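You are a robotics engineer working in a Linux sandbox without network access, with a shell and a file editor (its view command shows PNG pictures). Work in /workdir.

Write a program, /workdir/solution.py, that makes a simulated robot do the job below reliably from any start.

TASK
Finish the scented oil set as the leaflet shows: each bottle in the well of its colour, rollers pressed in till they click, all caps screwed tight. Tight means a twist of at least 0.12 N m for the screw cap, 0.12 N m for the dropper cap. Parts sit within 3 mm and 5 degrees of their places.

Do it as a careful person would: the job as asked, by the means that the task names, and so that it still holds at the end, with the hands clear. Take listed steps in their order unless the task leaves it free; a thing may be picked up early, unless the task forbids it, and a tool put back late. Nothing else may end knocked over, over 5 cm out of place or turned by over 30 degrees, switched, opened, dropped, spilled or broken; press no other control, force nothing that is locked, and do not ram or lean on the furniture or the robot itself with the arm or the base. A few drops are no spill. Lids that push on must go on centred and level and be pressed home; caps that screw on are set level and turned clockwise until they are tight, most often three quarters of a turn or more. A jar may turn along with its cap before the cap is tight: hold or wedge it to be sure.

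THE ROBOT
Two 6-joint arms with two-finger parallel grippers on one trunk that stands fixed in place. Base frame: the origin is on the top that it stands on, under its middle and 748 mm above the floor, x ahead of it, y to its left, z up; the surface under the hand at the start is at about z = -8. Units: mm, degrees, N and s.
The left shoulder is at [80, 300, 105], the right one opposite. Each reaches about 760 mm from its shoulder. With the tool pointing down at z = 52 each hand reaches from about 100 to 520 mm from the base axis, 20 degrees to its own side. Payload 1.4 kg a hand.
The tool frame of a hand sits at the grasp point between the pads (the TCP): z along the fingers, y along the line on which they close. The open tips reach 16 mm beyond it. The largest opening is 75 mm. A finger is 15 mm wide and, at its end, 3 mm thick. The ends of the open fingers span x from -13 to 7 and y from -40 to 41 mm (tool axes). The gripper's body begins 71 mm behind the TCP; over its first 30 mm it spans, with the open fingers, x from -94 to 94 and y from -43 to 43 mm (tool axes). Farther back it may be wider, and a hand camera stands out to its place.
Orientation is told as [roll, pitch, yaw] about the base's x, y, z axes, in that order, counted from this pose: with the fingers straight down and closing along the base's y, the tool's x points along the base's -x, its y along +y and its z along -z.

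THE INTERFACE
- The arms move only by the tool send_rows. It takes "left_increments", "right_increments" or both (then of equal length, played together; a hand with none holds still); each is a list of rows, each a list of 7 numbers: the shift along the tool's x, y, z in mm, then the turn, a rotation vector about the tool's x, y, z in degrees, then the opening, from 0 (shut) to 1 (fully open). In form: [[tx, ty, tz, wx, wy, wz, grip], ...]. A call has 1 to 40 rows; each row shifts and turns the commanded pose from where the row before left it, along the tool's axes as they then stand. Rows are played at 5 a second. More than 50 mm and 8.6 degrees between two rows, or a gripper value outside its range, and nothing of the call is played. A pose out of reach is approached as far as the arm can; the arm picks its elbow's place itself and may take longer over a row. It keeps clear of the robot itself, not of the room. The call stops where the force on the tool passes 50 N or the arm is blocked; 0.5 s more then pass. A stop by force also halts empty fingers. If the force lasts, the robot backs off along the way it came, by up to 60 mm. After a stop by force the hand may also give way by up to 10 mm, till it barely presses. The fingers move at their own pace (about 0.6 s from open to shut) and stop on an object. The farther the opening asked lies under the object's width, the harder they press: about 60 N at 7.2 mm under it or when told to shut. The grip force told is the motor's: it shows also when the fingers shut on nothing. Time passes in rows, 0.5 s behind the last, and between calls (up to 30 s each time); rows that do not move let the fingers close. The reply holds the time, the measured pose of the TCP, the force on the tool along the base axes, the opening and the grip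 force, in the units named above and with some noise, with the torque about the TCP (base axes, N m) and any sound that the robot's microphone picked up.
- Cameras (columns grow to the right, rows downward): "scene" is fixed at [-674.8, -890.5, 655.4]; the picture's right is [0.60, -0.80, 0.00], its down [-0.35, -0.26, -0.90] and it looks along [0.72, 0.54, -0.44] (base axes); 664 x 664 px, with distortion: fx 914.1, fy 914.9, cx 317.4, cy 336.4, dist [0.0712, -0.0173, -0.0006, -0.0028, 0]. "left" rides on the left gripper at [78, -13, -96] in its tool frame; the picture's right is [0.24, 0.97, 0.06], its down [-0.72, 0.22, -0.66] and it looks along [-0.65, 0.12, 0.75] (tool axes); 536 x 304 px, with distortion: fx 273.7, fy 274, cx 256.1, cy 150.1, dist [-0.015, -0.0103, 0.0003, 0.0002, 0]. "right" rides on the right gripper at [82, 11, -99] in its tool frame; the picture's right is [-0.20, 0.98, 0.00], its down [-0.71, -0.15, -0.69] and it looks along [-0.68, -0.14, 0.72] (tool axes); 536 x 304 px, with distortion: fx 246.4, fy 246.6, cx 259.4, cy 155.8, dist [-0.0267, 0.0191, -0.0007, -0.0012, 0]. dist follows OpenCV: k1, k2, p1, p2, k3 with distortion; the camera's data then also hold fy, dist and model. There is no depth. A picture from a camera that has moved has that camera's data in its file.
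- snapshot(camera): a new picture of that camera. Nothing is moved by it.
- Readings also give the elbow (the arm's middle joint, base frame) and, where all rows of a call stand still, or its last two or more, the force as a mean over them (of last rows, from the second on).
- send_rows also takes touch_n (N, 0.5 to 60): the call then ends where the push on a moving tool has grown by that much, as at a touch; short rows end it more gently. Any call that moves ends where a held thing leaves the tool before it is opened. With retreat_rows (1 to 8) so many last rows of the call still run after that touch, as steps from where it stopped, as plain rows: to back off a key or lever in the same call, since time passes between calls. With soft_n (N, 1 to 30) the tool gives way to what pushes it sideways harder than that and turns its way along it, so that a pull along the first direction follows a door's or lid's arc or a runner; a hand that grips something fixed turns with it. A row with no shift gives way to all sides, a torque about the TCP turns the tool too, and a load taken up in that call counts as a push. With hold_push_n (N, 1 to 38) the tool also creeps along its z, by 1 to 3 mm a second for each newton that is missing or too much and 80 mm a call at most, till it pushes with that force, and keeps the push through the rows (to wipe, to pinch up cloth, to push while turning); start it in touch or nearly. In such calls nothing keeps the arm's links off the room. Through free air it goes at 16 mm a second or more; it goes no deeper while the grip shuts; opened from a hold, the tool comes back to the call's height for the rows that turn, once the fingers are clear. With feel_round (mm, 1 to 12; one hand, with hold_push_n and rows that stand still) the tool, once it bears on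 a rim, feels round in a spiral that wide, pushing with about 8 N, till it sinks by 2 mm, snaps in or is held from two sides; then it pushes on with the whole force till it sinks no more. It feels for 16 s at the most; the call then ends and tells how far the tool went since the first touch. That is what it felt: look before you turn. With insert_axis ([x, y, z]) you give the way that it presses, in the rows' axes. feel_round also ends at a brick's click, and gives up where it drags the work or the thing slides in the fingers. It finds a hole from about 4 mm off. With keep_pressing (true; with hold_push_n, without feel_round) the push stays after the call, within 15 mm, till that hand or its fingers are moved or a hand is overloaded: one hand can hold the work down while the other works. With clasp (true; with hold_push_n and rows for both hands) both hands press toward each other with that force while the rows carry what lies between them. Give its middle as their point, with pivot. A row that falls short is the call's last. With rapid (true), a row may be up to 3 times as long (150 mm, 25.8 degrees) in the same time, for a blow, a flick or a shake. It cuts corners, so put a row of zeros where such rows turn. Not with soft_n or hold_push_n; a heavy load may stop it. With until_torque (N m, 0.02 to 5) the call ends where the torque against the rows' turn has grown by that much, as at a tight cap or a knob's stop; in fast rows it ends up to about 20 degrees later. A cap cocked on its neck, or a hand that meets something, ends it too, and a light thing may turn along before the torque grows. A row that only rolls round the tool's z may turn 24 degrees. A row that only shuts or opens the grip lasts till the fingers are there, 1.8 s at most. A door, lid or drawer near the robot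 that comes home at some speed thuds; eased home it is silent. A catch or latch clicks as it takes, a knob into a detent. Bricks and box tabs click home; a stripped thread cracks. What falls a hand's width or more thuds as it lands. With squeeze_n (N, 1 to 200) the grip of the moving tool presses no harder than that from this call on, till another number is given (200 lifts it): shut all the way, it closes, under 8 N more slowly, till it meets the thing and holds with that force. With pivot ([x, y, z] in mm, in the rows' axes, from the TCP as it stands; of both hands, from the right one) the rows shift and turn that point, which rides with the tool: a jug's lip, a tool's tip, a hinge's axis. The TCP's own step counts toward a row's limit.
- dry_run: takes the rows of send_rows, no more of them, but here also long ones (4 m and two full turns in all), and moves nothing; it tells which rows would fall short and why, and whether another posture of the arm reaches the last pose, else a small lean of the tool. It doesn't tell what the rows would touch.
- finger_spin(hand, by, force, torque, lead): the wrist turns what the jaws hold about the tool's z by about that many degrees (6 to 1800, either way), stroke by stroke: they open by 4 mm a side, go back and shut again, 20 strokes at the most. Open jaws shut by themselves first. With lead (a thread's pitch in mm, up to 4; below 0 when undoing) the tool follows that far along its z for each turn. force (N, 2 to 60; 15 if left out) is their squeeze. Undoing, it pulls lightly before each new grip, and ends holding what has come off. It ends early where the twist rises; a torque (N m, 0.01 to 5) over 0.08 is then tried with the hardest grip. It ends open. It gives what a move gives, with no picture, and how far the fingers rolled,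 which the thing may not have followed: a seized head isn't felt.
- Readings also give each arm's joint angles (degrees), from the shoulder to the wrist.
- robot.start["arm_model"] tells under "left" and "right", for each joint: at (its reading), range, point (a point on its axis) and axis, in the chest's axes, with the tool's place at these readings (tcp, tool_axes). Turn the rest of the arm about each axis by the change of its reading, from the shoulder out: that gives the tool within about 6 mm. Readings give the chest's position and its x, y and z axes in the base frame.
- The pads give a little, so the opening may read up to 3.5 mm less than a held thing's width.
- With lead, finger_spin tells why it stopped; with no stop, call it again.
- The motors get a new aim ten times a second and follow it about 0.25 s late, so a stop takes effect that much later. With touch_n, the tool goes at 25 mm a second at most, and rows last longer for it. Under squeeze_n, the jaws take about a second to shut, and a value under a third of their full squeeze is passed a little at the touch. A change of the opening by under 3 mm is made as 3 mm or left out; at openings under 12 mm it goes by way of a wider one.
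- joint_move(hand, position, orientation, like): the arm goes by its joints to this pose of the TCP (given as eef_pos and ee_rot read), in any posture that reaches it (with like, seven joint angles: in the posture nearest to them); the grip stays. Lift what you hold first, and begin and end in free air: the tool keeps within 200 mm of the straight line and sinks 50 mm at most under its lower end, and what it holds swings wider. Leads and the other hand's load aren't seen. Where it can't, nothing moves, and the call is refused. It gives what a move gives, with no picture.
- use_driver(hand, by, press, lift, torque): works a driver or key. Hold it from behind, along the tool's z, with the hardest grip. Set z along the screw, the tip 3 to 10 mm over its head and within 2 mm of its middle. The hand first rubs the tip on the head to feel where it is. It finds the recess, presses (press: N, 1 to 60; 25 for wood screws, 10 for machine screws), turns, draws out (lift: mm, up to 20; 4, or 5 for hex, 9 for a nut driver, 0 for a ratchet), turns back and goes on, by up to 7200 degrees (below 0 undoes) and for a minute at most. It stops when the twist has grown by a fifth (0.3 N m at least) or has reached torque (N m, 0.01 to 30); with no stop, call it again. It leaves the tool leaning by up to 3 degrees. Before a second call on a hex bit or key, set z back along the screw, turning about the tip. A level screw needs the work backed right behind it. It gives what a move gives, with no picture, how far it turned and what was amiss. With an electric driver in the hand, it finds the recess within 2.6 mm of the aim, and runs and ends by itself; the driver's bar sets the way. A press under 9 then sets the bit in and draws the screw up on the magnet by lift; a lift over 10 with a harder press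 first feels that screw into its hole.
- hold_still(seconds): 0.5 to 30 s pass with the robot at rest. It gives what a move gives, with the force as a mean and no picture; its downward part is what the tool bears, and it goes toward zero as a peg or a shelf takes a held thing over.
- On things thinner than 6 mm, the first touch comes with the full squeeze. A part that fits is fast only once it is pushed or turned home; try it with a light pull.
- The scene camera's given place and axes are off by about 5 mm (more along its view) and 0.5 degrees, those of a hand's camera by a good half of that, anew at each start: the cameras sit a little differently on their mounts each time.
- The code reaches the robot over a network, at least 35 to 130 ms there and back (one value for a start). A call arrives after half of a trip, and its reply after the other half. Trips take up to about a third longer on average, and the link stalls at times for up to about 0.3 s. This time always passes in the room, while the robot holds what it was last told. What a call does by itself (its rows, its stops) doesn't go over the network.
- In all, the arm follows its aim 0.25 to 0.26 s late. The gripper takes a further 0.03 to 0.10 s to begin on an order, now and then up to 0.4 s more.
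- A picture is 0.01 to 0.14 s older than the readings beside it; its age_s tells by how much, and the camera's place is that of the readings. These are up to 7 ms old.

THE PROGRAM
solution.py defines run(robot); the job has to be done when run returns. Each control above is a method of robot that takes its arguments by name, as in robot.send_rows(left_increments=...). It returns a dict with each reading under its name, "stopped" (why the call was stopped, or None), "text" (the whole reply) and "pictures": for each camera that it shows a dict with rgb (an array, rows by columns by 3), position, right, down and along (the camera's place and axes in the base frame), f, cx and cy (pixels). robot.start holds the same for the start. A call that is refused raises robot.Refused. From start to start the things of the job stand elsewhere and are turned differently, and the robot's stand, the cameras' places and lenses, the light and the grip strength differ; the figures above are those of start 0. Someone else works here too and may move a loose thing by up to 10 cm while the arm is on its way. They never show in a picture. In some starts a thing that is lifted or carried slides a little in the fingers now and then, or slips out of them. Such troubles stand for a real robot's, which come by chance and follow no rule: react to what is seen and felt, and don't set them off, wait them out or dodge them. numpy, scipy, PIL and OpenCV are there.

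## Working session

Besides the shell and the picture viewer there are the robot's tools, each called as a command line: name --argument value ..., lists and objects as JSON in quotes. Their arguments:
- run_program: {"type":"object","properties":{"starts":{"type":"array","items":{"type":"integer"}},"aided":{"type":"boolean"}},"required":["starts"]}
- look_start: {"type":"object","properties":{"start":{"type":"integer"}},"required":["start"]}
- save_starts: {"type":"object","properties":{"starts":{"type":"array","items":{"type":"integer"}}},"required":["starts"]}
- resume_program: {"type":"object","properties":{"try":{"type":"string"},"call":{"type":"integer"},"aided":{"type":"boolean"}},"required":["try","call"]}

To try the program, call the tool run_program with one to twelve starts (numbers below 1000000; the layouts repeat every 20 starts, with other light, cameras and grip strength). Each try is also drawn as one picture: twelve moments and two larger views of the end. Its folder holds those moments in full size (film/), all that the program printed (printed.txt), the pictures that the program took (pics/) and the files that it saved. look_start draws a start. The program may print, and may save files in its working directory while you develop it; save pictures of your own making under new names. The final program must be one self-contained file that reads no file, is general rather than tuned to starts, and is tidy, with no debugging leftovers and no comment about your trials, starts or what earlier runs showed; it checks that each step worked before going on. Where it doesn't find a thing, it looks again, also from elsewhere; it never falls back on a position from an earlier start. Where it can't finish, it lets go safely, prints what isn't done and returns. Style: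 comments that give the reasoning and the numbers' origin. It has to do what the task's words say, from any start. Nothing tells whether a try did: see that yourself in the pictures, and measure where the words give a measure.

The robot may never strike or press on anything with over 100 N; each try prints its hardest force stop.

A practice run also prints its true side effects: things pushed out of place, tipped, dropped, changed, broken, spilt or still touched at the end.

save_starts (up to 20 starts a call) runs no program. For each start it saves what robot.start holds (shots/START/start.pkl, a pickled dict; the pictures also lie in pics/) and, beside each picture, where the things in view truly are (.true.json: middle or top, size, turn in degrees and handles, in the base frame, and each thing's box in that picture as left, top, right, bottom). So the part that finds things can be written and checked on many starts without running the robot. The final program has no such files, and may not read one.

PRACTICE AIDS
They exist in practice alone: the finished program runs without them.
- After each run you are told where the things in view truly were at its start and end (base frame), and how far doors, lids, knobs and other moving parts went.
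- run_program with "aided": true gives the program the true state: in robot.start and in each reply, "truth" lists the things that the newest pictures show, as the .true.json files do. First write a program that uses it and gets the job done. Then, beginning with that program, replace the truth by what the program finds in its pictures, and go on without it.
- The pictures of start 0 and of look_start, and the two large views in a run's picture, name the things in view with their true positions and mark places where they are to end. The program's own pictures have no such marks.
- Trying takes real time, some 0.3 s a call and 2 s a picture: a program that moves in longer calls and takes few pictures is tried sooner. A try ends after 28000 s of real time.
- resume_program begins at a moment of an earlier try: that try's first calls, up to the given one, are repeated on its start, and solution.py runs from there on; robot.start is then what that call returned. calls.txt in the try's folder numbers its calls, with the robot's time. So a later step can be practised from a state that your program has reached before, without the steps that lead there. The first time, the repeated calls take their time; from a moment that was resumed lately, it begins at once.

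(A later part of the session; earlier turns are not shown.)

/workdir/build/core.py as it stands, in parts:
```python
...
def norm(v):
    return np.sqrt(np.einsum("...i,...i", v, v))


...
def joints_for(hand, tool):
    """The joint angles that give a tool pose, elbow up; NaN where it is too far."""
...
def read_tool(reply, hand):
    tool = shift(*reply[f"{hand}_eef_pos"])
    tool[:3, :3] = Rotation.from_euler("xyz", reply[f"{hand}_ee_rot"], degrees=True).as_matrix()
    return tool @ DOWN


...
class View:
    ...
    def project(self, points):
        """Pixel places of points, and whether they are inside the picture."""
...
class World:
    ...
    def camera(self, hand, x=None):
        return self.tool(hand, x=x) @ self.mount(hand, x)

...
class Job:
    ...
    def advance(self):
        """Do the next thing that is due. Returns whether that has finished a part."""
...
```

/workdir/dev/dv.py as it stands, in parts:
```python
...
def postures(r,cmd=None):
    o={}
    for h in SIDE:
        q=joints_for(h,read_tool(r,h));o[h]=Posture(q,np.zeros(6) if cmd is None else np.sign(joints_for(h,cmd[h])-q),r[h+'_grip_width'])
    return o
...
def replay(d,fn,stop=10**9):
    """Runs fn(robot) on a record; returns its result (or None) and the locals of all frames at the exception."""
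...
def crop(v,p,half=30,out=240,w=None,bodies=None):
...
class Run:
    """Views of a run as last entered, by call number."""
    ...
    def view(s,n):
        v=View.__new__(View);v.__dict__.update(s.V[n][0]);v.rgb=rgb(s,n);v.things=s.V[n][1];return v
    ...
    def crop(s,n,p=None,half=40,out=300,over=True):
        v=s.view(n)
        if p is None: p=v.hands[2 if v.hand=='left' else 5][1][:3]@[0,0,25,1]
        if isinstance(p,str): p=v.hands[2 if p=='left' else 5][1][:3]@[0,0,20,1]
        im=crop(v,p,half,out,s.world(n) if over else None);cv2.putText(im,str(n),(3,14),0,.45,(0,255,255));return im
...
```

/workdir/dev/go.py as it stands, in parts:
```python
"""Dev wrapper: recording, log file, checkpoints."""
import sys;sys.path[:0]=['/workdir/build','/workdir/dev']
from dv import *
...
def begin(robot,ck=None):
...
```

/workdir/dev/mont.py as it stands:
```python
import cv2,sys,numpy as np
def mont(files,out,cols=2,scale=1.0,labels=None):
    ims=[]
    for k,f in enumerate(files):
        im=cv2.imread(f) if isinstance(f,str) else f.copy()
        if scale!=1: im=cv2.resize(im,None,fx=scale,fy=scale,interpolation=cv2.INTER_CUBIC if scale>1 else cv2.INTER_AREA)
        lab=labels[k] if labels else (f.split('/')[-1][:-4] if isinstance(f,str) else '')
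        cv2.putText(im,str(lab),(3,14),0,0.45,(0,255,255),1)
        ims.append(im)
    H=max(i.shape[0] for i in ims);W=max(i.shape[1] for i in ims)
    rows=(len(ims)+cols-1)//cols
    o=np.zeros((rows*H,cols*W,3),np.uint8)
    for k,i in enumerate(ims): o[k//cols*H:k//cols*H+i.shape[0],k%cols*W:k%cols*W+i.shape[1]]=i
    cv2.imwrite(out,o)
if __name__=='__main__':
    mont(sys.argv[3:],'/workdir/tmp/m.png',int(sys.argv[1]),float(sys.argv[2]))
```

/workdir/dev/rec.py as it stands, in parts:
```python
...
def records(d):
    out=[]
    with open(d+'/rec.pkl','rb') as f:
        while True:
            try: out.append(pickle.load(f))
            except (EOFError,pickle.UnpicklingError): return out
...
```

```bash
cd /workdir && dev/sm 038 | cut -c1-900; tail -n 22 runs/038_start72/log.txt | cut -c1-170; tail -n 12 runs/038_start64/log.txt | cut -c1-200
```

```text
038_start61 238:ros>ros l0 m13 h-0.2 287:lav>lav l-15 m13 h-0.5 338:min>min l0 m13 h-0.1 383:mar>mar l-15 m13 h0.4 425:rol>min r64 m11 h0.1 506:rol>spare l-135 m8 509:!roller isn't where 538:rol>spare l105 m9 583:rol>ros l58 m11 h-0.5 665:rol>spare r100 m2 668:!roller isn't where 681:rol>spare r-120 m0 693:!roller isn't where 706:rol>spare r60 m6 751:rol>lav r58 m11 h-0.1 829:cap>lav r-64 m10 832:!cap isn't where 845:cap>ros r-58 m10 h0.5 h-5.6 1010:cap>lav l46 m10 h0.3 h-6.7 1178:cap>spare r80 m2 1178:!no free way right 1187:cap>spare r-100 m4 1231:cap>spare r105 m8 1269:cap>min l-72 m10 h0.4 h-6.0 1435:dro>mar r72 m10 h-1.1 h-8.1
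038_start63 193:min>min l0 m14 h-0.3 241:mar>mar l0 m14 h0.5 290:lav>lav l-15 m13 h-0.1 342:ros>ros l-15 m13 h-0.3 385:rol>lav l58 m11 h0.1 473:rol>spare l90 m9 514:rol>ros l64 m11 h-0.1 595:rol>spare r-90 m8 638:rol>min r-72 m11 702:!roller isn't where 727:rol>min r-72 m8 782:rol>min r-72 m11 taps1 h-0.3 867:cap>min r-72 m10 h-0.0 h-5.4 1012:cap>min l-58 m10 taps1 h0.2 h-5.2 1167:cap>ros r-72 m9 h0.1 h-5.1 1329:dro>mar r-72 m11 h-1.7 h-8.2
038_start64 192:min>min r0 m14 h-0.3 242:lav>lav l-15 m13 h-0.2 286:ros>ros l-15 m13 h-0.2 333:mar>mar r-46 m12
038_start67 199:ros>ros l0 m14 h-0.2 244:min>min l0 m14 h-0.4 293:lav>lav l0 m13 h-2.0 338:mar>spare l0 m7 376:mar>mar l0 m13 h0.2 424:rol>min l-58 m11 h0.4 503:rol>ros r-64 m10 h0.0 584:rol>spare l152 m8 587:!roller isn't where 600:rol>spare l152 m7 605:!roller isn't where 618:rol>spare l152 m8 621:!roller isn't where 634:rol>spare l152 m8 646:!roller isn't where 659:rol>spare l-120 m5 675:!roller isn't where 688:rol>spare l100 m5 727:rol>lav l46 m11 h0.4 828:cap>min l-58 m10 h-1.6 h-5.2 959:cap>lav l72 m8 h-1.1 h-5.7 1094:cap>spare r105 m8 1166:cap>min r-72 m10 taps7 h-0.5 h-5.8 1305:dro>spare l-120 m10 1343:dro>mar l-72 m12 h-1.9 h-7.2
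038_start70 192:ros>ros l0 m14 h-0.2 242:lav>lav l0 m14 h-0.2 288:min>min l0 m14 h-0.2 335:mar>mar l-15 m13 h0.3 380:rol>ros r-72 m11 taps8 h-0.0 474:rol>min r-72 m11 616:rol>min r-72 m12 h-0.2 694:rol>spare l90 m9 737:rol>lav l64 m11 h0.3 820:cap>min r-58 m12 h0.7 h-5.3 981:cap>ros l52 m9 h0.7 h-6.2 1141:cap>spare l90 m8 1176:cap>lav l46 m10 h0.7 h-5.9 1346:dro>spare r-90 m10 1396:dro>mar r-72 m12 h-0.1 h-7.1
038_start72 391:mar>mar l0 m14 h0.6 437:min>min l-15 m13 h-0.2 491:lav>lav l-15 m13 h-0.2 535:ros>ros l-15 m13 h-1.0 593:rol>lav l72 m11 h-0.0 739:rol>spare r100 m6 772:rol>ros l-64 m11 h0.1 974:!no roller found
038_start75 258:ros>ros l0 m13 h-0.2 313:lav>lav l0 m13 h-0.1 358:min>min l0 m13 h-2.6 410:mar>mar l-15 m13 h0.5 457:rol>lav r-72 m11 h-0.1 535:rol>ros r64 m11 taps1 h1.0 616:rol>min r72 m10 h0.8 710:cap>lav l64 m12 h-1.1 h-5.4 865:cap>spare r-105 m8 905:cap>ros r-72 m10 h-0.7 h-5.0 1046:cap>spare r90 m8 1110:cap>min r-58 m10 h-1.0 h-4.2 1262:dro>mar r-58 m12 h-2.3 h-7.2
038_start78 192:min>min l0 m14 h-0.2 238:ros>ros l0 m14 h-0.3 284:lav>lav l0 m14 h-0.1 332:mar>mar l0 m13 h-0.4 376:rol>min l-58 m11 h-0.1 452:rol>ros r64 m10 460:!right stopped: right hand 474:rol>ros r72 m9 475:!right stopped: right hand 486:rol>spare l-105 m10 526:rol>lav l-64 m11 h-0.4 603:rol>ros r64 m7 604:!right stopped: right hand 615:rol>ros r64 m6 616:!right stopped: right hand 627:rol>ros r72 m9 628:!right stopped: right hand 639:rol>spare l110 m7 687:rol>ros l-72 m11 h-0.5 757:cap>ros r-72 m11 h-0.4 h-6.1 912:cap>min l-64 m10 h-0.0 h-6.4 1074:cap>spare r90 m8 1108:cap>ros r-64 m10 h-0.2 h-6.1 1269:dro>spare l-100 m8 1310:dro>mar l-72 m12 h-1.4 h-8.5
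837   press 18.0 [-1.9   1.26] 95.78 [ 0.2 -0.1 17.7] 
838   press 21.0 [-2.    1.37] 95.68 [-1.3 -0.3 19.9] 
839   press 24.0 [-1.54  1.79] 95.68 [-1.9 -0.2 23.4] snap
840   press 24.0 [-1.45  1.45] 94.97 [-1.8 -0.4 23.9] snap
841   press 14.4 [-1.4   1.68] 94.77 [ 1.6  0.2 15.9] snap
842   press 7.2 [-1.27  1.27] 94.9 [-1.5 -0.2  7.7] snap
843   press 0.0 [-0.13 -0.15] 95.14 [-0.4 -1.4  0.6] snap
846 CHECKPOINT JOB roller real 1246 cpu 214
910 confirm roller [ -59. -378.    8.] [0.28 0.   0.  ] 0 [-8. 10.  0.] 170
912 confirm roller [ -59. -378.    8.] [0.32 0.   0.  ] 0 [0. 1. 0.] 180
914 confirm roller [ -59. -378.    8.] [0.25 0.   0.  ] 0 [ 2. -5. -0.] -20
916 confirm roller [ -59. -378.    8.] [0.24 0.   0.  ] 0 [ 2. -2.  0.] 20
918 confirm roller [ -59. -378.    8.] [0.33 0.   0.  ] 0 [-8. 13. -0.] 170
964 confirm roller [ -58. -378.    8.] [0.31 0.   0.  ] 0 [-2.  2.  0.] 180
966 confirm roller [ -58. -378.    8.] [0.29 0.   0.  ] 0 [-8. 11.  0.] 170
968 confirm roller [ -58. -378.    8.] [0.26 0.   0.  ] 0 [13. -3. -0.] -170
970 confirm roller [ -58. -378.    8.] [0.24 0.   0.  ] 0 [ 0. -1.  0.] 20
972 confirm roller [ -58. -378.    8.] [0.32 0.   0.  ] 0 [-8. 13. -0.] 180
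974 PRINT Setback: no roller was found
974 SETBACK no roller was found
974 CHECKPOINT JOB roller real 1424 cpu 265
974 CHECKPOINT END real 1424 cpu 265
318   lower 7.6 1.69 [-0.37 -0.45 -0.54 -0.21  0.05] 
319   lower 4.6 2.58 [ 0.24 -0.05 -0.45 -0.22  0.37] 
320   lower 1.6 2.08 [-0.06 -0.16 -0.45 -0.22  0.27] 
321   lower -1.4 0.78 [-0.22  0.35 -0.53 -0.31  0.25] 
322   lower -4.4 0.09 [ 0.07  0.36 -0.63 -0.3   0.23] 
322 down rose 0.09
325 CHECKPOINT JOB bottle real 497 cpu 75
329   track right rose [0.44 0.51 0.76] 135 4 [ 0.06 -0.43  0.17  0.    0.   -2.67]
331   track right rose [0.5  0.58 0.76] 181 3 [-0.08  0.39 -0.39  0.    0.    0.37]
333 measure bottle rose -0.23
333 CHECKPOINT JOB bottle real 507 cpu 76
333 plan marigold [251. 287.  31.] 11.94 right lean -46 slack 11 w 33 6.96 6.88 1 marigold
```

```bash
cd /workdir && sed -n 121,275p src/g_survey.py
```

```text
    return {colour: np.array([WELL_X, y, WELL_FLOOR]) for colour, y in zip((*order, "marigold"), places)}


def track(world, view, thing):
    """Look for a thing near where it is expected, and correct the estimate by it.
    Returns how well it fits (0 to 1), or None if too little of it is in sight."""
    pose = world.sized(world.pose(thing))
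    if thing.carrier:
        pads = world.tool(thing.carrier) @ shift(z=10)
        poses = pads @ turn("y", [0, -3, 3, -6, 6]) @ inv(pads) @ pose
    else:
        poses = variants(thing.kind, pose, [0, -3, 3])
    reach = min(2 + 2.5 * world.doubt(view, thing), 9)
    found = match([view], thing.shape, poses, world.bodies([thing]), reach, 0.5, view.pose[:3, :2].T)
    world.surprise = 0  # DEV
    if found.count >= 15 and found.score > SEEN:
        if not world.fit(view, thing, found.pose, SURPRISE) and found.score > PLAIN:  # then it has shifted
            world.put(thing, world.own_pose(thing), thing.spread, thing.carrier)
            world.fit(view, thing, found.pose, SURPRISE)
    log("  track", view.hand, thing.kind, np.array([found.score, found.edges, found.colour]), int(found.count), round(world.surprise), as_six(inv(rigid(pose)) @ world.pose(thing)))  # DEV
    return found.score if found.count >= 15 else None


def swap_ends(world, views, thing):
    """A cap's outline is the same both ways round. But at the open end, the middle is half as
    bright as the rim or less. Turns the cap round if the pictures say so, and returns whether."""
    if thing.kind != "cap":
        return False
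    pose, votes = world.sized(world.pose(thing)), 0.0
    for view, (z, outward) in itertools.product(views, ((0, -1), (CAP_LENGTH, 1))):
        facing = outward * unit(view.eye - apply(pose, z * Z)) @ pose[:3, 2]
        rings = apply(pose, np.vstack([circle(radius, z, 24) for radius in (10, 7, 4)]))
        uv, shown = view.project(rings)
        shown = (shown & ~hidden(view.eye, rings, world.bodies([thing]) + view.hands)).reshape(3, -1).all(0)
        if facing > 0.25 and shown.mean() > 0.6:
            levels = np.log(pixels_at(view.image, uv).mean(1) + 0.03).reshape(3, -1)[:, shown]
            votes += outward * facing * (np.clip(np.median(levels[0]) - np.median(levels[1:]), 0, 0.7) - 0.25)
    log("  ends", votes)  # DEV
    if votes > 0.08:
        swapped = world.own_pose(thing) @ shift(z=world.scale * CAP_LENGTH) @ turn("x", 180)
        world.put(thing, swapped, thing.spread, thing.carrier)
    return votes > 0.08


def observe(rig, hand):
    """A new picture, with the arm's calibration brought up to date by the rack and the holder."""
    view = rig.look(hand)
    for thing in rig.world.known():
        if thing.kind in ("rack", "holder"):
            fit_rack(rig.world, thing, view, calibrated=True)
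    return view


def views_round(rig, point, distances, slant=38):
    """Pictures of a point from one side after another, for as long as more are asked for.
    `slant` is the best angle of sight from the vertical."""
    world, sides = rig.world, []
    headroom = HEADROOM * (not {*COLOURS, "holder"} <= {thing.kind for thing in world.known()})
    for hand in sorted(SIDE, key=lambda hand: abs(norm(shoulder(hand) - point) - 280)):
        rig.park(OTHER[hand])
        q, eyes = rig.viewpoints(hand, point, distances, slant + np.array([-26, -10, 2, 14]))
        shown = np.mean([~hidden(spot, eyes, world.bodies(), -1) for spot in point + circle(8, 0, 6)], 0)
        while len(q):
            unlike = np.min([angle_between(eyes - point, side) for side in sides] + [70 + 0 * shown], 0)
            merits = (7 * shown + unlike / 15 - np.abs(angle_between(eyes - point, Z) - slant) / 15
                      - norm(eyes - point) / 40 - norm(q - rig.arms[hand].q) / 200 + rig.whim(len(q)))
            if not rig.go_to_best(hand, q, np.where(unlike > 10, merits, -np.inf), headroom):
                break
            view = observe(rig, hand)
            sides.append(view.eye - point)
            yield view


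def confirm(rig, thing, ground):
    """Look closely whether such a thing rests over a point, and if so, enter its pose. One picture
    may be spoilt by glare or by something in the way."""
    world, kind, views, misses = rig.world, thing.kind, [], 0
    poses, point, slant = resting_poses(world, kind, ground, 10), ground + LOOKS[kind][1] * Z, 38
    if is_hole(ground):
        point, slant = ground + 26 * Z, 14
    for view in itertools.islice(views_round(rig, point, [165, 195, 235, 290, 360], slant), 5):
        found = best_pose([view], kind, poses, world.bodies(), 13, 1.0)
        log("confirm", kind, point.round(), np.array([found.score, found.edges, found.colour]), int(found.count), (apply(found.pose, MIDDLE[kind] * Z) - point).round(), round(heading(found.pose[:3, 2])))  # DEV
        if found.score < 0.75 * FOUND:
            misses += 1 if views or found.score > 0.4 * FOUND else 2
            if misses > 1:
                break
            continue
        views.append(view)
        if len(views) > 2 and (found := best_pose(views, kind, poses, world.bodies(), 13, 1.0)).score > FOUND:
            if ground[2] and not is_real(world, views, kind, found):
                continue
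            world.put(thing, rigid(found.pose), ON_TABLE)
            for earlier in views[::-1]:
                world.enter(earlier)
                track(world, earlier, thing)
            swap_ends(world, views, thing)
            rig.catch_up()
            return True
    return False


def try_guesses(rig, things, found, most):
    """Look at some guesses for lost things of one kind. Returns whether all are found then."""
    lost, tried = [thing for thing in things if thing.anchor is None], []
    for guess in found:
        ground = ground_of(things[0].kind, guess.pose)
        in_vain = sum(norm(ground - other) < 10 for other in rig.vain[things[0].kind])
        if lost and len(tried) < most and all(norm(ground - other) > 13 for other in tried) and in_vain < 2:
            if confirm(rig, lost[-1], ground):
                tried.append(np.append(rig.world.middle(lost.pop())[:2], ground[2]))
            else:
                tried.append(ground)
                rig.vain[things[0].kind].append(ground)
    return not lost


def find(rig, things, views, off_table=True):
    """Find the lost ones among things of one kind, from the likely places in some pictures."""
    world, kind = rig.world, things[0].kind
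    count = 24 if kind == "roller" else 10  # many pale spots pass for a roller
    return (all(thing.anchor is not None for thing in things)
            or try_guesses(rig, things, guesses(world, kind, views, count), 4 + len(things))
            or off_table and try_guesses(rig, things, guesses_off_table(world, kind, views), 2 + len(things)))


def views_into_corners(rig):
    """Pictures of what the rack, the holder and the robot's feet hide in a sweep."""
    world = rig.world
    points = [apply(world.pose(thing), y * Y)
              for thing in world.known() if thing.kind in ("rack", "holder") for y in (80, -80)]
    points += [np.array([90.0, y, 0]) for y in (-130, 130)]
    return [view for point in points
            for view in itertools.islice(views_round(rig, point + 62 * Z, [210, 260, 320], 24), 3)]


def find_again(rig, things):
    """Look for the first of some lost things: where it was, round there, then everywhere."""
    views = []
    if (place := things[0].last_seen) is not None:
        if confirm(rig, things[0], place):
            return
        views = list(itertools.islice(views_round(rig, place + 30 * Z, [310, 360], 26), 5))
        if find(rig, things[:1], views):
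            return
    offset = rig.random.uniform(-10, 10)
    views += sweep(rig, "left", offset) + sweep(rig, "right", offset)
    if not find(rig, things, views, off_table=False) and not find(rig, things, views + views_into_corners(rig)):
        del rig.vain[things[0].kind][::2]  # one of these may be right after all
```

```bash
cd /workdir && sed -n 70,140p dev/dv.py; cat dev/rec.py; dev/cl 038_start64 right 333 336 | cut -c1-300
```

```text
    for v in views:
        im,ins=from_above(v,v.image,h);ins&=~hidden(v.eye,MAP.reshape(-1,3)+h*Z,v.hands,4).reshape(ins.shape)
        wt=ins/(norm(MAP-v.pose[:3,3]*[1,1,0])/100+.5)**10;acc=acc+np.dstack([im*wt[...,None],wt])
    return np.clip(190*acc[...,2::-1]/(acc[...,3:]+1e-40),0,255).astype(np.uint8)[::-1,::-1].copy()
def mp(p): return (int(MAP.shape[1]-1-(p[1]-MAP[0,0,1])/CELL+.5),int(MAP.shape[0]-1-(p[0]-MAP[0,0,0])/CELL+.5))
def crop(v,p,half=30,out=240,w=None,bodies=None):
    u=v.project(np.array(p,float))[0];s=out/(2*half*v.focal[0]/apply(inv(v.pose),p)[2])
    M=np.array([[-s,0,out/2+s*u[0]],[0,-s,out/2+s*u[1]]]);im=cv2.warpAffine(v.rgb[:,:,::-1],M,(out,out),flags=cv2.INTER_CUBIC)
    if w is not None:
        allb=w.bodies()+v.hands
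        for b in (allb if bodies is None else bodies):
            if len(b[0].creases)+len(b[0].flanks)==0: continue
            e,sh=visible_edges(v,b[0],b[1],[o for o in allb if not(o[0] is b[0] and norm(o[1][:3,3]-b[1][:3,3])<12)])
            for q in v.project(apply(b[1],e[sh,:3]))[0]: cv2.circle(im,np.round(M@[*q,1]).astype(int).tolist(),0,(0,255,0),1)
    return im
def _shape(k): return SHAPES[k]
def _red(s):
    k=[k for k,v in SHAPES.items() if v is s]
    return (_shape,(k[0],)) if k else (object.__new__,(Shape,),s.__dict__)
Shape.__reduce__=_red
class Run:
    """Views of a run as last entered, by call number."""
    def __init__(s,d):
        s.d=d if '/' in d else '/workdir/runs/'+d;s.R=records(s.d);s.V={}
        with open(s.d+'/views.pkl','rb') as f:
            while True:
                try: n,v,t=pickle.load(f);s.V[n]=(v,t)
                except (EOFError,pickle.UnpicklingError): break
        s.log=[l.rstrip() for l in open(s.d+'/log.txt')]
    def view(s,n):
        v=View.__new__(View);v.__dict__.update(s.V[n][0]);v.rgb=rgb(s,n);v.things=s.V[n][1];return v
    def world(s,n):
        class W:
            def bodies(_): return [(SHAPES[k],p) for k,p,c in s.V[n][1]]
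        return W()
    def crop(s,n,p=None,half=40,out=300,over=True):
        v=s.view(n)
        if p is None: p=v.hands[2 if v.hand=='left' else 5][1][:3]@[0,0,25,1]
        if isinstance(p,str): p=v.hands[2 if p=='left' else 5][1][:3]@[0,0,20,1]
        im=crop(v,p,half,out,s.world(n) if over else None);cv2.putText(im,str(n),(3,14),0,.45,(0,255,255));return im
    def full(s,n,sc=1):
        im=cv2.resize(rgb(s,n)[::-1,::-1,::-1],None,fx=sc,fy=sc,interpolation=cv2.INTER_AREA);cv2.putText(im,str(n),(3,14),0,.45,(0,255,255));return im
    def ck(s,n=None):
        n=max(k for f in glob.glob(s.d+'/ck*.pkl') if (k:=int(os.path.basename(f)[2:-4]))<=(n or 1e9));return pickle.load(open(f'{s.d}/ck{n}.pkl','rb'))
def stream(p):
    out=[]
    with open(p,'rb') as f:
        while True:
            try: out.append(pickle.load(f))
            except (EOFError,pickle.UnpicklingError): return out
def aims(R,hand,cmd=None):
    """(n, aims of all rows, q after, reply, request) for each call that moves the hand."""
    out=[]
    for n,r in enumerate(R):
        if not n or isinstance(r[2],str): continue
        if r[0]=='joint_move' and r[1]['hand']==hand: cmd=read_tool({hand+'_eef_pos':r[1]['position'],hand+'_ee_rot':r[1]['orientation']},hand)
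        if hand+'_increments' in r[1]:
            A=[]
            for row in r[1][hand+'_increments']: cmd=cmd@nudge(row[:6]);A.append(joints_for(hand,cmd))
            out.append((n,np.array(A),joints_for(hand,read_tool(r[2],hand)),r[2],r[1]))
    return out
"""Recorder / replayer for development."""
import os
os.environ.setdefault('OPENBLAS_NUM_THREADS','1')
import pickle,time,shutil,cv2,numpy as np
class Rec:
    def __init__(s,robot):
        s.r=robot;s.Refused=robot.Refused;s.start=robot.start;s.f=open('rec.pkl','wb');s.n=0;s.truth=robot.start.get('truth');s.wait=0
        pickle.dump(robot.start,s.f)
    def __getattr__(s,name):
        if name.startswith('_'): raise AttributeError(name)
        def call(**k):
            t=time.time()
            try: r=getattr(s.r,name)(**k)
            except s.Refused as e:
                s.n+=1;pickle.dump((name,k,str(e)),s.f);s.f.flush();raise
            s.wait+=time.time()-t;s.n+=1;o=dict(r)
            if r.get('pictures'): o['pictures']={c:{a:b for a,b in p.items() if a!='rgb'} for c,p in r['pictures'].items()};s.truth=r.get('truth')
            else: o.pop('truth',None)
            pickle.dump((name,k,o),s.f);s.f.flush();return r
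        return call
    def __getstate__(s): return {'n':s.n}
def records(d):
    out=[]
    with open(d+'/rec.pkl','rb') as f:
        while True:
            try: out.append(pickle.load(f))
            except (EOFError,pickle.UnpicklingError): return out
def rgb(r,n):
    if not hasattr(r,'__dict__') or 'files' not in r.__dict__:
        import glob
        F=sorted((int(os.path.basename(f).split('_')[0]),f) for f in glob.glob(r.d+'/pics/*.png'));N=[i for i,x in enumerate(r.R) if i and x[0]=='snapshot']
        F=[f for k,f in F if k>0];r.files=dict(zip(N,F[max(0,len(F)-len(N)):]))
    return cv2.imread(r.files[n])[:,:,::-1].copy()
class End(BaseException): pass
class Replay:
    class Refused(Exception): pass
    def __init__(s,d,stop=10**9,strict=True):
        s.d=d;s.R=records(d);s.start=s.R[0];s.n=0;s.stop=stop;s.truth=s.start.get('truth');s.strict=strict;s.wait=0
    def __getattr__(s,name):
        if name.startswith('_'): raise AttributeError(name)
        def call(**k):
            if s.n+1>=len(s.R) or s.n>=s.stop: raise End('end')
            s.n+=1;nm,k0,r=s.R[s.n]
            if nm!=name or set(k)!=set(k0) or k.get('camera')!=k0.get('camera'): raise End(f'diverged at {s.n}: {name} vs {nm}')
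            if isinstance(r,str): raise s.Refused(r)
            r=dict(r)
            if r.get('pictures'): r['pictures']={c:{**p,'rgb':rgb(s,s.n)} for c,p in r['pictures'].items()};s.truth=r.get('truth')
            return r
        return call
    def __getstate__(s): return {'n':s.n}
333 join 0 None [221.1 -435.3 189.7] [-0.3 -25.1 -40.0] 69.6 0.1 [1.4 0.2 1.5] [-0.01 0.04 -0.02]  
334 send 30 69.1 [252.8 284.1 134.8] [-1.7 -48.4 103.7] 69.6 0.0 [-0.5 -1.6 -0.8] [-0.07 0.04 -0.04]  
335 send 1 43.7 [253.6 287.2 135.4] [-2.6 -49.1 104.7] 42.3 0.1 [-0.9 -1.4 0.5] [-0.01 -0.06 -0.01]  
```

```bash
cd /workdir && cat > tmp/rp.py <<'EOF'
import sys;sys.path[:0]=['/workdir/build','/workdir/dev']
from go import *
def from_ck(d,n,stop=10**9,steps=1):
    def fn(r):
        r.n=n;_,job=begin(r,f'/workdir/runs/{d}/ck{n}.pkl');job.troubles=(Setback,)
        for _ in range(steps): job.advance()
        return job
    return replay('/workdir/runs/'+d,fn,stop)
EOF
cat > tmp/q1.py <<'EOF'
from rp import *
_,L,r=from_ck('038_start64',333)
w,v,t=(L['track'][k] for k in('world','view','thing'))
print(np.isnan(w.x).any(),np.isnan(w.cov).any(),np.linalg.eigvalsh(w.cov)[:3],w.postures['right'])
sp=np.sqrt(np.abs(np.diag(w.cov)))+1e-9;tr=w.x+np.vstack([0*sp,np.diag(sp)]);print(np.isnan(w.camera('right',tr)).any())
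print(r.R[335][2]['right_joint angles'],r.R[334][2]['right_joint angles'],L['approach']['rig'].arms['right'].aim)
EOF
cd tmp && python3 q1.py 2>&1 | tail -n 8 | cut -c1-300
```

```text
  File "/workdir/tmp/q1.py", line 4, in <module>
    print(np.isnan(w.x).any(),np.isnan(w.cov).any(),np.linalg.eigvalsh(w.cov)[:3],w.postures['right'])
                                                    ~~~~~~~~~~~~~~~~~~^^^^^^^
    w = gufunc(a, signature=signature)
    raise LinAlgError("Eigenvalues did not converge")
numpy.linalg.LinAlgError: Eigenvalues did not converge
```

```bash
cd /workdir/tmp && sed -i 's/np.linalg.eigvalsh(w.cov)\[:3\],//' q1.py && python3 q1.py 2>&1 | tail -n 3 | cut -c1-400; python3 - <<'EOF'
import sys;sys.path[:0]=['/workdir/build','/workdir/dev']
from dv import *
R=records('/workdir/runs/038_start64')
for n in (334,335): print(joints_for('right',read_tool(R[n][2],'right')))
print([j['range'] for j in R[0]['arm_model']['right']['joints']] if 'joints' in R[0]['arm_model']['right'] else R[0]['arm_model']['right'])
EOF
```

```text
True True Posture(q=array([ 66.79,  62.5 ,  16.89,  56.97,  64.65, -26.43]), way=array([ 1., -1.,  1.,  1., -1., -1.]), width=42.3)
True
[66.8, 62.4, 0.0, 17.1, 56.9, 64.7, -26.4] [66.8, 62.4, 0.0, 16.9, 57.8, 64.8, -26.1] [ 66.91  62.73  17.51  56.53  64.36 -26.54]
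[ 66.77    nan    nan    nan  64.83 -26.15]
[ 66.79  62.5   16.89  56.97  64.65 -26.43]
{'at': [0.54, 25.5, 0.0, 73.77, 81.77, 89.49, 0.54], 'range': [[-148.0, 173.0], [-88.0, 118.0], [0.0, 0.0], [2.0, 175.0], [-88.0, 88.0], [2.0, 178.0], [-118.0, 118.0]], 'point': [[60.0, -300.0, -40.9], [80.0, -299.8, 0.0], [80.0, -299.8, 0.0], [193.6, -298.7, 238.3], [445.1, -296.4, 258.1], [483.2, -296.0, 183.4], [443.1, -296.1, 148.8]], 'axis': [[0.0, 0.0, 1.0], [-0.0094, 1.0, 0.0], [0.0, 0.0, 0.0], [-0.0094, 1.0, 0.0], [-0.0094, 1.0, 0.0], [-0.9998, -0.0094, 0.0182], [-0.0183, 0.0087, -0.9998]], 'slides': [False, False, False, False, False, False, False], 'tcp': [396.7, -294.9, 18.6], 'tool_axes': [[-0.9998, 0.0, 0.0183], [0.0002, 1.0, 0.0087], [-0.0183, 0.0087, -0.9998]]}
```

```bash
cd /workdir && cat src/e_find.py | sed -n 1,340p
```

```text
# ----------------------------------------------------------------------------------------
# Finding things whose place isn't known yet.
# ----------------------------------------------------------------------------------------
CELL = 3.0  # mm, of the map of the table that the arms can reach
MAP = np.stack(np.meshgrid(np.arange(-90, 750, CELL), np.arange(-810, 810, CELL), [0.0],
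                           indexing="ij"), -1)[:, :, 0]
# How things show on the map: their colour, its height over the table and its width.
LOOKS = {"table": ("white", 0, 0), "holder": ("warm", 16, 45), "roller": ("white", 8, 15),
         "cap": ("warm", 12, 21), "dropper": ("black", 12, 21), **{name: (name, 30, 24) for name in COLOURS}}

# How far a resting thing's axis is from upright. A roller may tip onto its ball, a dropper onto its bulb.
TILTS = {"roller": (90, 134, 0), "cap": (90, 0, 180), "dropper": (90, 97), **dict.fromkeys(COLOURS, (90, 0))}


def on_map(values, points):
    cells = np.round((points - MAP[0, 0])[..., :2] / CELL).astype(int)
    return values[tuple(np.moveaxis(np.clip(cells, 0, np.subtract(values.shape, 1)), -1, 0))]


def from_above(view, image, height):
    """A picture laid flat on the map, as if all that it shows were at this height."""
    uv, inside = view.project(MAP + height * Z)
    return pixels_at(image, uv).astype(np.float32), inside


def peaks(score, count, apart):
    """The places of the map's best scores."""
    size = 2 * int(apart / CELL) + 1
    rows, columns = np.nonzero((score == cv2.dilate(score, np.ones((size, size)))) & (score > 0))
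    order = np.argsort(-score[rows, columns])[:count]
    return [(score[cell], MAP[cell]) for cell in zip(rows[order], columns[order])]


def rigid(pose):
    return pose / np.append(norm(pose[:3, :3].T), 1)


def variants(kind, pose, yaws, sizes=(1.0,)):
    """A pose turned about the vertical through the thing's middle, and resized."""
    here = shift(*apply(pose, MIDDLE[kind] * Z))
    return np.concatenate([here @ turn("z", yaws) @ inv(here) @ pose @ np.diag([size] * 3 + [1])
                           for size in sizes])


def find_rack(view):
    """The rack shows as four dark wells in a row, in wood, with its labels toward the robot."""
    level, inside = from_above(view, view.image.mean(2), RACK_TOP)
    wood = cv2.blur(from_above(view, view.colour("warm"), RACK_TOP)[0], (19, 19)) / 255
    around = cv2.morphologyEx(level, cv2.MORPH_CLOSE, np.ones((17, 17)))
    wells = cv2.blur(ramp(level / (around + 1e-3), 0.85, 0.6) * inside, (7, 7)) * ramp(wood, 0.2, 0.5)
    guesses = []
    for yaw, size in zip(*grid(np.arange(-60, 61, 3), np.arange(0.88, 1.15, 0.045))):
        pose = turn("z", yaw) @ np.diag([size] * 3 + [1])
        offsets = apply(pose, [(WELL_X, y, 0) for y, _ in WELLS])
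        score = np.prod([np.roll(wells, -np.round(o[:2] / CELL).astype(int), (0, 1)) for o in offsets], 0)
        cell = np.unravel_index(score.argmax(), score.shape)
        guesses.append((score[cell], shift(*MAP[cell]) @ pose))
    score, pose = max(guesses, key=lambda guess: guess[0])
    if score < 0.02:
        return None
    poses = variants("rack", pose, np.arange(-3, 3.1), np.arange(0.955, 1.05, 0.015))
    return match([view], SHAPES["rack"], poses, ROBOT_BASE, 8, 1.0, every=3)


def surface_points(views):
    """Points in space, from features that two pictures share."""
    sift, features, points = cv2.SIFT_create(500, contrastThreshold=0.02), [], []
    for view in views:
        keys, looks = sift.detectAndCompute(cv2.cvtColor(view.rgb, cv2.COLOR_RGB2GRAY), None)
        if len(keys) > 1:
            rays = view.rays(np.array([key.pt for key in keys]))
            free = ~hidden(view.eye, view.eye + 900 * rays, view.hands, 6)
            features.append((view.eye, rays[free], unit(looks[free])))
    for (a, rays_a, looks_a), (b, rays_b, looks_b) in itertools.combinations(features, 2):
        i, j = np.nonzero(looks_a @ looks_b.T > 0.93)
        normal = np.cross(rays_a[i], rays_b[j]) + 1e-9
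        depth = np.sum(np.cross(b - a, rays_b[j]) * normal, 1) / norm(normal) ** 2
        meet = (np.abs(unit(normal) @ (b - a)) < 2.5) & (norm(normal) > 0.15) & (depth > 150) & (depth < 800)
        points.append(a + (depth[:, None] * rays_a[i])[meet])
    points = np.vstack(points)
    points = points[(points[:, 0] > 150) & (points[:, 2] > 35) & (points[:, 2] < 330)]
    return points[KDTree(points).query_ball_point(points, 12, return_length=True) > 3]


def find_leaflet(views):
    """The leaflet is a board that leans away from the robot: the plane with the most features.
    Returns the bodies to keep off: the board with all under it, or none."""
    points, boards = surface_points(views), []
    for yaw, lean in zip(*grid(np.arange(-60, 61, 1.5), np.arange(15, 50, 1.5))):
        axes = turn("z", yaw) @ turn("y", lean)
        counts, levels = np.histogram(points @ axes[:3, 0], np.arange(100, 800, 3.0))
        counts = np.convolve(counts, [1, 2, 1], "same")
        boards.append((counts.max(), axes @ shift(levels[counts.argmax()] + 1.5)))
    count, pose = max(boards, key=lambda board: board[0])
    if count < 60:
        return []
    local = apply(inv(pose), points)
    along = np.sort(local[np.abs(local[:, 0]) < 5, 1])
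    along = max(np.split(along, 1 + np.nonzero(np.diff(along) > 70)[0]), key=len)
    sides = np.percentile(along, [0.5, 99.5]) + [-40, 40]  # its margins are blank
    foot = -pose[2, 3] / pose[2, 2]
    face = apply(pose, np.stack(grid([-4], sides, [foot, foot + 360]), 1))
    return [(Shape(Solid(np.vstack([face, face * [1, 1, 0]]))), np.eye(4))]


def table_maps(views, bodies, kinds):
    """How much each place looks like each kind of thing, on average over the pictures that
    show it with none of the bodies in the way. The steeper a picture sees it, the more it counts."""
    sums = np.zeros((len(kinds), *MAP.shape[:2], 2), np.float32)
    for view in views:
        columns, rows = (np.arange(1.5, size, 4) for size in view.size)
        rays = view.rays(np.stack(grid(rows, columns)[::-1], 1))
        ends = view.eye + rays * view.pose[2, 3] / np.maximum(-rays[:, 2:], 0.1)
        free = ~hidden(view.eye, ends, bodies, 1.5 + view.eye[2] / 150) & ~hidden(view.eye, ends, view.hands, 4)
        free = cv2.resize(free.reshape(len(rows), -1).astype(np.float32), view.size) > 0.95
        steep = unit(view.eye - MAP)[..., 2:] ** 4
        places = {height: view.project(MAP + height * Z) for height in {LOOKS[kind][1] for kind in kinds}}
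        for total, kind in zip(sums, kinds):
            uv, inside = places[LOOKS[kind][1]]
            both = np.dstack([telltale(kind, view) * free, free]).astype(np.float32)
            total += steep * inside[..., None] * pixels_at(both, uv)
    return dict(zip(kinds, sums[..., 0] / (sums[..., 1] + 0.05)))


def telltale(kind, view):
    fit = view.colour(LOOKS[kind][0]) / 255
    if kind == "table":
        return ndimage.binary_erosion((fit > 0.5) & (view.busy < 0.02), iterations=2, border_value=1)
    if kind == "roller":  # a crest of brightness, some mm wide, that falls off to every side
        size = 2.7 * view.focal[0] / view.eye[2]
        level = cv2.GaussianBlur(np.log(view.image.min(2) + 0.1), (0, 0), size)
        xx, yy, xy = (cv2.Sobel(level, -1, *order, scale=size ** 2 / 4) for order in ((2, 0), (0, 2), (1, 1)))
        bulge = -(xx + yy) / 2 - np.hypot((xx - yy) / 2, xy)
        return fit * ramp(bulge - 0.4 * size * np.hypot(*np.gradient(level)), 0.004, 0.03)
    return fit


def free_table(plain, rack, bodies):
    """Each place's distance from the end of the table's free part: from jars, wall and floor,
    which are wide patches that don't look plain and aren't explained by known bodies."""
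    bare = plain > 0.45
    for shape, pose in bodies:
        bare |= shape.solids[0].gap(apply(inv(pose), MAP + Z)) < 25
    local = apply(inv(rack), MAP)
    bare |= (np.abs(local[..., 0]) < 140) & (np.abs(local[..., 1] + 110) < 290)  # round rack and holder
    for hand in SIDE:
        bare |= norm((MAP - shoulder(hand))[..., :2]) < 125  # the arm can't see its own foot
    inside = ndimage.distance_transform_edt(ndimage.distance_transform_edt(~bare, CELL) < 42, CELL) > 49
    pieces = ndimage.label(inside)[0]
    inside = pieces == on_map(pieces, rack[:3, 3])
    return ndimage.distance_transform_edt(inside, CELL) - ndimage.distance_transform_edt(~inside, CELL) - 10


def set_down(kind, axes, yaws):
    """Poses with these axes, turned by the yaws, that touch the table with their middle over the origin."""
    pose = shift(*-axes[:3, 3]) @ axes @ shift(z=-MIDDLE[kind])
    return turn("z", yaws) @ shift(z=-apply(pose, SHAPES[kind].bounds.corners)[:, 2].min()) @ pose


def ground_of(kind, pose):
    """The point of the ground over which a thing rests."""
    lowest = apply(pose, SHAPES[kind].bounds.corners)[:, 2].min()
    return np.append(apply(pose, MIDDLE[kind] * Z)[:2], lowest.round(1))


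def resting_poses(world, kind, ground, step):
    """The ways in which a thing can rest over a point of the ground. In a hole it may lean anyhow."""
    if kind == "holder":
        return world.sized(shift(*ground)) @ turn("z", np.arange(-60, 61, step / 4))
    poses = []
    for tilt in np.linspace(0, 180, 9) if is_hole(ground) else TILTS[kind]:
        period = 360 if tilt % 180 else 90 if kind in COLOURS else 1
        poses.append(set_down(kind, turn("y", tilt), np.arange(0, period, step)))
    return world.sized(shift(*ground)) @ np.concatenate(poses)


def is_hole(ground):
    """The floors of wells and holes are the only ground between the table and 15 mm."""
    return 0 < ground[2] < 10


def perches(world, kind):
    """Ground off the table: the holes and the tops of rack and holder, and the arms' foot plates."""
    holes = {"dropper": [(0, TOWER_HOLE, TOWER_TOP - PIPETTE_LENGTH)],
             "roller": [(0, y, BAR_TOP - PLUG_LENGTH) for y in BAR_HOLES]}
    top = zip(*grid([-24, 0, 24], np.arange(-112, 114, 25), [RACK_TOP]))
    own = {"rack": [(WELL_X, y, WELL_FLOOR) for y, _ in WELLS] + list(top),
           "holder": holes.get(kind, []) + [(0, y, BAR_TOP) for y in range(-42, 90, 25)]}
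    plates = [apply(pose, np.stack(grid([-28, 0, 28], [-94, -66, 66, 94], [15]), 1)) for _, pose in ROBOT_BASE[1:]]
    return np.vstack(plates + [apply(world.sized(world.pose(thing)), own[thing.kind])
                               for thing in world.known() if thing.kind in own])


def shows_pale(views, mouth, half):
    """Whether something pale lies in a well. The brightest tenth of an empty well has at most 0.7
    of the brightness of the wood round it; with a roller in it, 1.2."""
    across, votes = np.arange(2.5 - half, half - 2.4), []
    patches = apply(mouth, np.stack(grid(across, across, [0]), 1)), apply(mouth, circle(1.42 * half + 2, 0))
    for view in sorted(views, key=lambda view: -unit(view.eye - mouth[:3, 3])[2])[:6]:
        inside, wood = (pixels_at(view.image, view.project(patch)[0])[view.shows(patch)] for patch in patches)
        if len(inside) > 0.7 * len(patches[0]) and len(wood) > 6:
            votes.append(np.percentile((inside / np.median(wood, 0)).max(1), 90))
    log("  pale", np.array(votes))  # DEV
    return np.sum(np.greater(votes, 0.85)) > len(votes) / 3


def stands_out(views, kind, found, bodies):
    """Print and edges can pass for a thing. But a true one differs from the ground that it hides,
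    which other pictures show. A phantom does by a fifth, or by a half if it fits poorly."""
    shape, pose, ratios = SHAPES[kind], found.pose, [np.ones(10)]
    points = apply(pose, np.vstack(list(shape.spots.values())) * [0.6, 0.6, 1])
    for view in views:
        table = view.eye + (points - view.eye) * view.eye[2] / (view.eye[2] - points[:, 2:])
        passages = [solid.passage(apply(inv(place), view.eye), apply(inv(place), table), 0)
                    for body, place in bodies for solid in body.solids]
        nearest = np.max([leaves.min(1) * (enters < leaves.min(1)) for enters, leaves in passages], 0)
        ground, own = table + nearest[:, None] * (view.eye - table), pixels_at(view.image, view.project(points)[0])
        seen = view.shows(points, bodies, 0)
        for other in views:
            both = seen & other.shows(ground, [(shape, pose)]) & other.shows(ground, bodies, -0.5)
            ratio = (own + 0.08) / (pixels_at(other.image, other.project(ground)[0]) + 0.08)
            ratios.append(np.maximum(ratio, 1 / ratio).max(1)[both])
    return found.score * (np.median(np.concatenate(ratios)) - 1) > 0.12


def is_real(world, views, kind, found):
    """Check what has been found off the table, where many edges fit by chance."""
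    rack = world.sized(world.pose(next(thing for thing in world.known() if thing.kind == "rack")))
    for y, half in WELLS:
        mouth = rack @ shift(WELL_X, y, RACK_TOP)
        foot = apply(inv(mouth), ground_of(kind, found.pose))
        if np.abs(foot[:2]).max() < half + 8 and foot[2] < -10 and shows_pale(views, mouth, half):
            return True
    return stands_out(views, kind, found, world.bodies())


def shaded_roller(eye, points, pose):
    """How bright a roller looks from the eye through each point, on a darker table and on a
    brighter one. Light comes from above, the steel ball and the ledge round the plug are darker,
    and the roller keeps light off the table."""
    ground = eye + (points - eye) * eye[2] / (eye[2] - points[..., 2:])
    level, nearest = np.array([0.8, 0.98])[:, None, None], np.zeros(points.shape[:-1])
    for radius, z in ((8.3, 5), (5, -4.5)):
        centre = apply(pose, z * Z)
        level = level * (1 - 0.6 * np.minimum(radius ** 2 * centre[2] / norm(ground - centre) ** 3, 1))
    for solid, (paleness, ledge) in zip(SHAPES["roller"].solids, ((1, 0), (1, 0.15), (0.8, 0))):
        enters, leaves = solid.passage(apply(inv(pose), eye), apply(inv(pose), ground), 0)
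        faces = (paleness - ledge * (solid.planes[:, 2] < -0.9)) * (0.58 + 0.4 * solid.planes[:, :3] @ pose[2, :3])
        front = leaves.min(-1) > np.maximum(enters, nearest)
        level[:, front], nearest[front] = faces[leaves.argmin(-1)[front]], leaves.min(-1)[front]
    return level


def match_shading(views, poses, bodies, reach, cell):
    """A roller is white on white, and its edges can be too faint to search by. So its shading
    is correlated with the pictures, which are laid flat at its height for that."""
    def detail(level, valid):
        both = np.dstack([np.log(level + 0.1) * valid, valid + 1e-6]).astype(np.float32)
        fine, coarse = (cv2.GaussianBlur(both, (0, 0), blur) for blur in (1.15, 5 / cell))
        return 0.2 * np.tanh(5 * (fine[..., 0] / fine[..., 1] - coarse[..., 0] / coarse[..., 1])) * valid

    def sums(patch, weights):
        return cv2.matchTemplate(patch.astype(np.float32), weights.astype(np.float32), cv2.TM_CCORR)

    centre, border = apply(poses[0], MIDDLE["roller"] * Z), round(reach / cell)
    half = round(21 / cell) + border
    plane = centre + cell * np.moveaxis(np.mgrid[-half:half + 1, -half:half + 1, :1], 0, -1)[:, :, 0]
    inner, middles = (plane[cut:-cut, cut:-cut] for cut in (border, half - border))
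    scores = np.zeros((len(poses), 2, *middles.shape[:2]))
    for view in views:
        uv, free = view.project(plane)
        free[free] = ~hidden(view.eye, (plane + 7 * unit(plane - view.eye))[free], bodies + view.hands, 2.5)
        patch = detail(pixels_at(view.image, uv).min(2), free)
        window = ramp(norm(np.cross(inner - centre, unit(view.eye - centre))), 20, 14)
        energy = sums(patch ** 2 + 0.01 ** 2, window)  # with a floor for the grain
        for both, pose in zip(scores, poses):
            for score, level in zip(both, shaded_roller(view.eye, inner, pose)):
                expected = detail(level, np.ones_like(window))
                own_energy = sums(0.85 + 0.15 * free, window * expected ** 2)
                score += sums(patch, window * expected) / np.sqrt(energy * own_energy) / len(views)
    scores *= room_at(middles, bodies) > 4
    best = np.unravel_index(scores.argmax(), scores.shape)
    return Match(max(scores[best], 0) ** 2, shift(*middles[best[2:]] - centre) @ poses[best[0]], 0, 0, 0)


def best_pose(views, kind, poses, bodies, reach, step, close=True):
    """Search by shifting the poses over the table, first coarsely and then finely."""
    if kind != "roller" or ground_of(kind, poses[0])[2]:
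        rough = match(views, SHAPES[kind], poses, bodies, reach, step, every=3)
        return match(views, SHAPES[kind], variants(kind, rough.pose, np.arange(-8, 9, 2)), bodies, 3, 0.6)
    rough = match_shading(views, poses, bodies, reach, 0.75 * step)
    if not close:
        return rough
    fine = match(views, SHAPES[kind], variants(kind, rough.pose, np.arange(-9, 10, 3)), bodies, 3, 0.6)
    both = 1.45 * np.sqrt(rough.score * fine.score)  # scaled to score as other things do
    return (fine if fine.score > SEEN else rough)._replace(score=both)


def best_views(views, point, bodies, count):
    """The nearest and steepest pictures that show all round a point."""
    around = point + circle(11, 0, 4)

    def worth(view):
        return view.shows(around, bodies).mean() ** 2 * view.pose[2, 3] / norm(view.eye - point) ** 3

    ranked = sorted(zip(map(worth, views), range(len(views))), reverse=True)
    return [views[k] for value, k in ranked[:count] if value > 0]


def guesses(world, kind, views, count):
    """Where such a thing may be, apart from those that are known: the best guesses first."""
    bodies, (_, height, width) = world.bodies(), LOOKS[kind]
    likely = table_maps(views, bodies, [kind])[kind]
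    spot, around = (cv2.GaussianBlur(likely, (0, 0), share * width / CELL) for share in (0.3, 0.9))
    vacant = (room_at(MAP + height * Z, bodies) > 3) & (world.table > -2.3 * height)  # a tall thing smears the map
    vacant &= np.min([norm(MAP - shoulder(hand)) for hand in SIDE], 0) < 680
    (reach, step), found = (75, 3) if kind == "holder" else (0.45 * height + 4.5, 1.7), []
    for strength, seed in peaks((spot - around - 0.005) * vacant, count, width):
        poses = resting_poses(world, kind, seed, 30 if kind == "roller" else 12)
        shown_in = best_views(views, seed + (height + 6) * Z, bodies, 4)
        guess = best_pose(shown_in, kind, poses, bodies, reach, step, close=False)
        found.append((guess.score * strength ** 0.35, guess))
    return [guess for _, guess in sorted(found, key=lambda pair: -pair[0]) if guess.score > 0.15]


def guesses_off_table(world, kind, views):
    """The same for the few places off the table, where colour alone doesn't tell."""
    bodies, found = world.bodies(), []
    for ground in perches(world, kind):
        shown_in = best_views(views, ground + max(LOOKS[kind][1] + 6, 32 - ground[2]) * Z, bodies, 8)
        guess = best_pose(shown_in[:3], kind, resting_poses(world, kind, ground, 18), bodies, 14, 1.75)
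        if guess.score > 0.7 * SEEN and is_real(world, shown_in, kind, guess):
            found.append(guess)
    return sorted(found, key=lambda guess: -guess.score)
```

```bash
cd /workdir && grep confirm runs/038_start72/log.txt | awk '{k=$3" "$4" "$5" "$6" "$7; if(k!=p) printf "\n%s %s:", $1,k; p=k; printf " %s%s", $8,$9}' | cut -c1-140; cat > tmp/q2.py <<'EOF'
import sys;sys.path[:0]=['/workdir/build','/workdir/dev']
from dv import *
R=Run(sys.argv[1]);p=np.array(eval(sys.argv[2]),float);a,b=(int(x) for x in sys.argv[3:5])
V=[(n,v) for n in sorted(R.V) if a<=n<=b and (v:=R.view(n)).project(p)[1]]
V=sorted(sorted(V,key=lambda x:norm(x[1].eye-p))[:18],key=lambda x:x[0])
ims=[R.crop(n,p,45,200,False) for n,v in V];ims+=[0*ims[0]]*(-len(ims)%6)
cv2.imwrite('/workdir/tmp/a.png',np.vstack([np.hstack(ims[i:i+6]) for i in range(0,len(ims),6)]));print([int(norm(v.eye-p)) for n,v in V])
EOF
python3 tmp/q2.py 038_start72 80,-21,8 0 1000
```

```text
121 lavender [431. 568. 30.] [0.47: 0.490.9
123 lavender [431. 568. 30.] [0.49: 0.530.88]
125 lavender [431. 568. 30.] [0.52: 0.550.9
127 rose [369. 603. 30.] [0.52: 0.560.89]
129 rose [369. 603. 30.] [0.48: 0.510.9
131 rose [369. 603. 30.] [0.54: 0.570.9
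133 mint [427. 247. 30.] [0.52: 0.550.89]
135 mint [427. 247. 30.] [0.51: 0.550.86]
137 mint [427. 247. 30.] [0.54: 0.560.9
141 marigold [ 455. -817. 30.]: [0.050.14
145 marigold [333. 443. 30.] [0.48: 0.550.78]
147 marigold [333. 443. 30.] [0.61: 0.650.9
149 marigold [333. 443. 30.] [0.56: 0.610.85]
151 cap [383. 196. 12.] [0.49: 0.580.71] 0.560.77]
155 cap [383. 196. 12.] [0.58: 0.620.87]
157 cap [302. 14. 12.] [0.51: 0.580.78]
159 cap [302. 14. 12.] [0.54: 0.610.76] 0.560.91]
165 cap [ 453. -810. 12.]: [0.030.1
169 dropper [103. 284. 12.] [0.: 0.0.8]
171 roller [383. -35. 8.] [0.68: 0.510.95]
173 roller [383. -35. 8.] [0.3: 0.0.
175 roller [383. -35. 8.] [0.25: 0.0.
177 roller [383. -35. 8.] [0.54: 0.280.88]
179 roller [383. -35. 8.] [0.5: 0.290.93]
181 roller [ 78. -23. 8.]: [0.180. [0.150.
229 cap [ 453. -810. 12.]: [0.020.07
233 cap [288. 194. 39.] [0.2: 0.240.69]
235 cap [288. 194. 39.] [0.37: 0.560.45]
237 cap [288. 194. 39.] [0.29: 0.40.53]
239 cap [288. 194. 39.] [0.17: 0.220.61]
241 cap [260. 188. 39.] [0.24: 0.290.69]
243 cap [260. 188. 39.] [0.25: 0.310.65]
245 cap [260. 188. 39.] [0.26: 0.320.65]
247 cap [260. 188. 39.] [0.24: 0.290.67]
249 cap [260. 188. 39.] [0.25: 0.280.78]
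251 cap [295. 199. 32.] [0.3: 0.450.44]
253 cap [295. 199. 32.] [0.19: 0.290.42]
255 cap [295. 199. 32.] [0.3: 0.370.64]
257 cap [295. 199. 32.] [0.19: 0.280.46]
261 dropper [103. 282. 12.] [0.54: 0.610.8
263 dropper [103. 282. 12.] [0.44: 0.570.6
265 dropper [103. 282. 12.] [0.13: 0.130.9
267 dropper [103. 282. 12.] [0.39: 0.420.88]
269 dropper [103. 282. 12.] [0.04: 0.040.8
273 dropper [312. 58. 12.] [0.26: 0.270.92]
275 dropper [312. 58. 12.] [0.34: 0.350.94]
277 dropper [312. 58. 12.] [0.24: 0.260.83]
279 dropper [312. 58. 12.] [0.2: 0.240.72]
281 dropper [312. 58. 12.] [0.15: 0.150.97]
285 dropper [ 16. -323. 12.]: [0.30.31 [0.330.4 [0.30.31 [0.270.34 [0.080.09
295 dropper [285. 200. 32.] [0.22: 0.250.8
297 dropper [285. 200. 32.] [0.14: 0.190.5
301 roller [ 80. -21. 8.]: [0.390.27 [0.230. [0.580.38 [0.150. [0.140.
313 roller [288. 197. 32.] [0.43: 0.460.88]
315 roller [288. 197. 32.] [0.45: 0.480.9
317 roller [288. 197. 32.] [0.5: 0.510.93]
321 roller [336. -0. 34.] [0.13: 0.150.7
323 roller [336. -0. 34.] [0.2: 0.250.64]
326 roller [ 35. -388. 23.]: [0.060.13
328 roller [ 75. -406. 23.]: [0.250.29 [0.160.16 [0.130.14
587 roller [248. 576. 8.] [0.78: 0.440.96]
589 roller [248. 576. 8.] [0.47: 0.0.
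591 roller [248. 576. 8.] [0.96: 0.530.97]
733 roller [388. -33. 8.] [0.39: 0.0.
735 roller [388. -33. 8.] [0.78: 0.50.97]
737 roller [388. -33. 8.] [0.7: 0.450.77]
766 roller [176. -36. 8.] [0.84: 0.540.97]
768 roller [176. -36. 8.] [0.76: 0.390.97]
770 roller [176. -36. 8.] [0.85: 0.480.97]
910 roller [ -59. -378. 8.]: [0.280. [0.320. [0.250. [0.240. [0.330.
964 roller [ -58. -378. 8.]: [0.310. [0.290. [0.260. [0.240. [0.320.
[166, 165, 164, 164, 166, 165, 167, 285, 142, 240, 211, 192, 175, 298, 263, 252, 307, 304]
```

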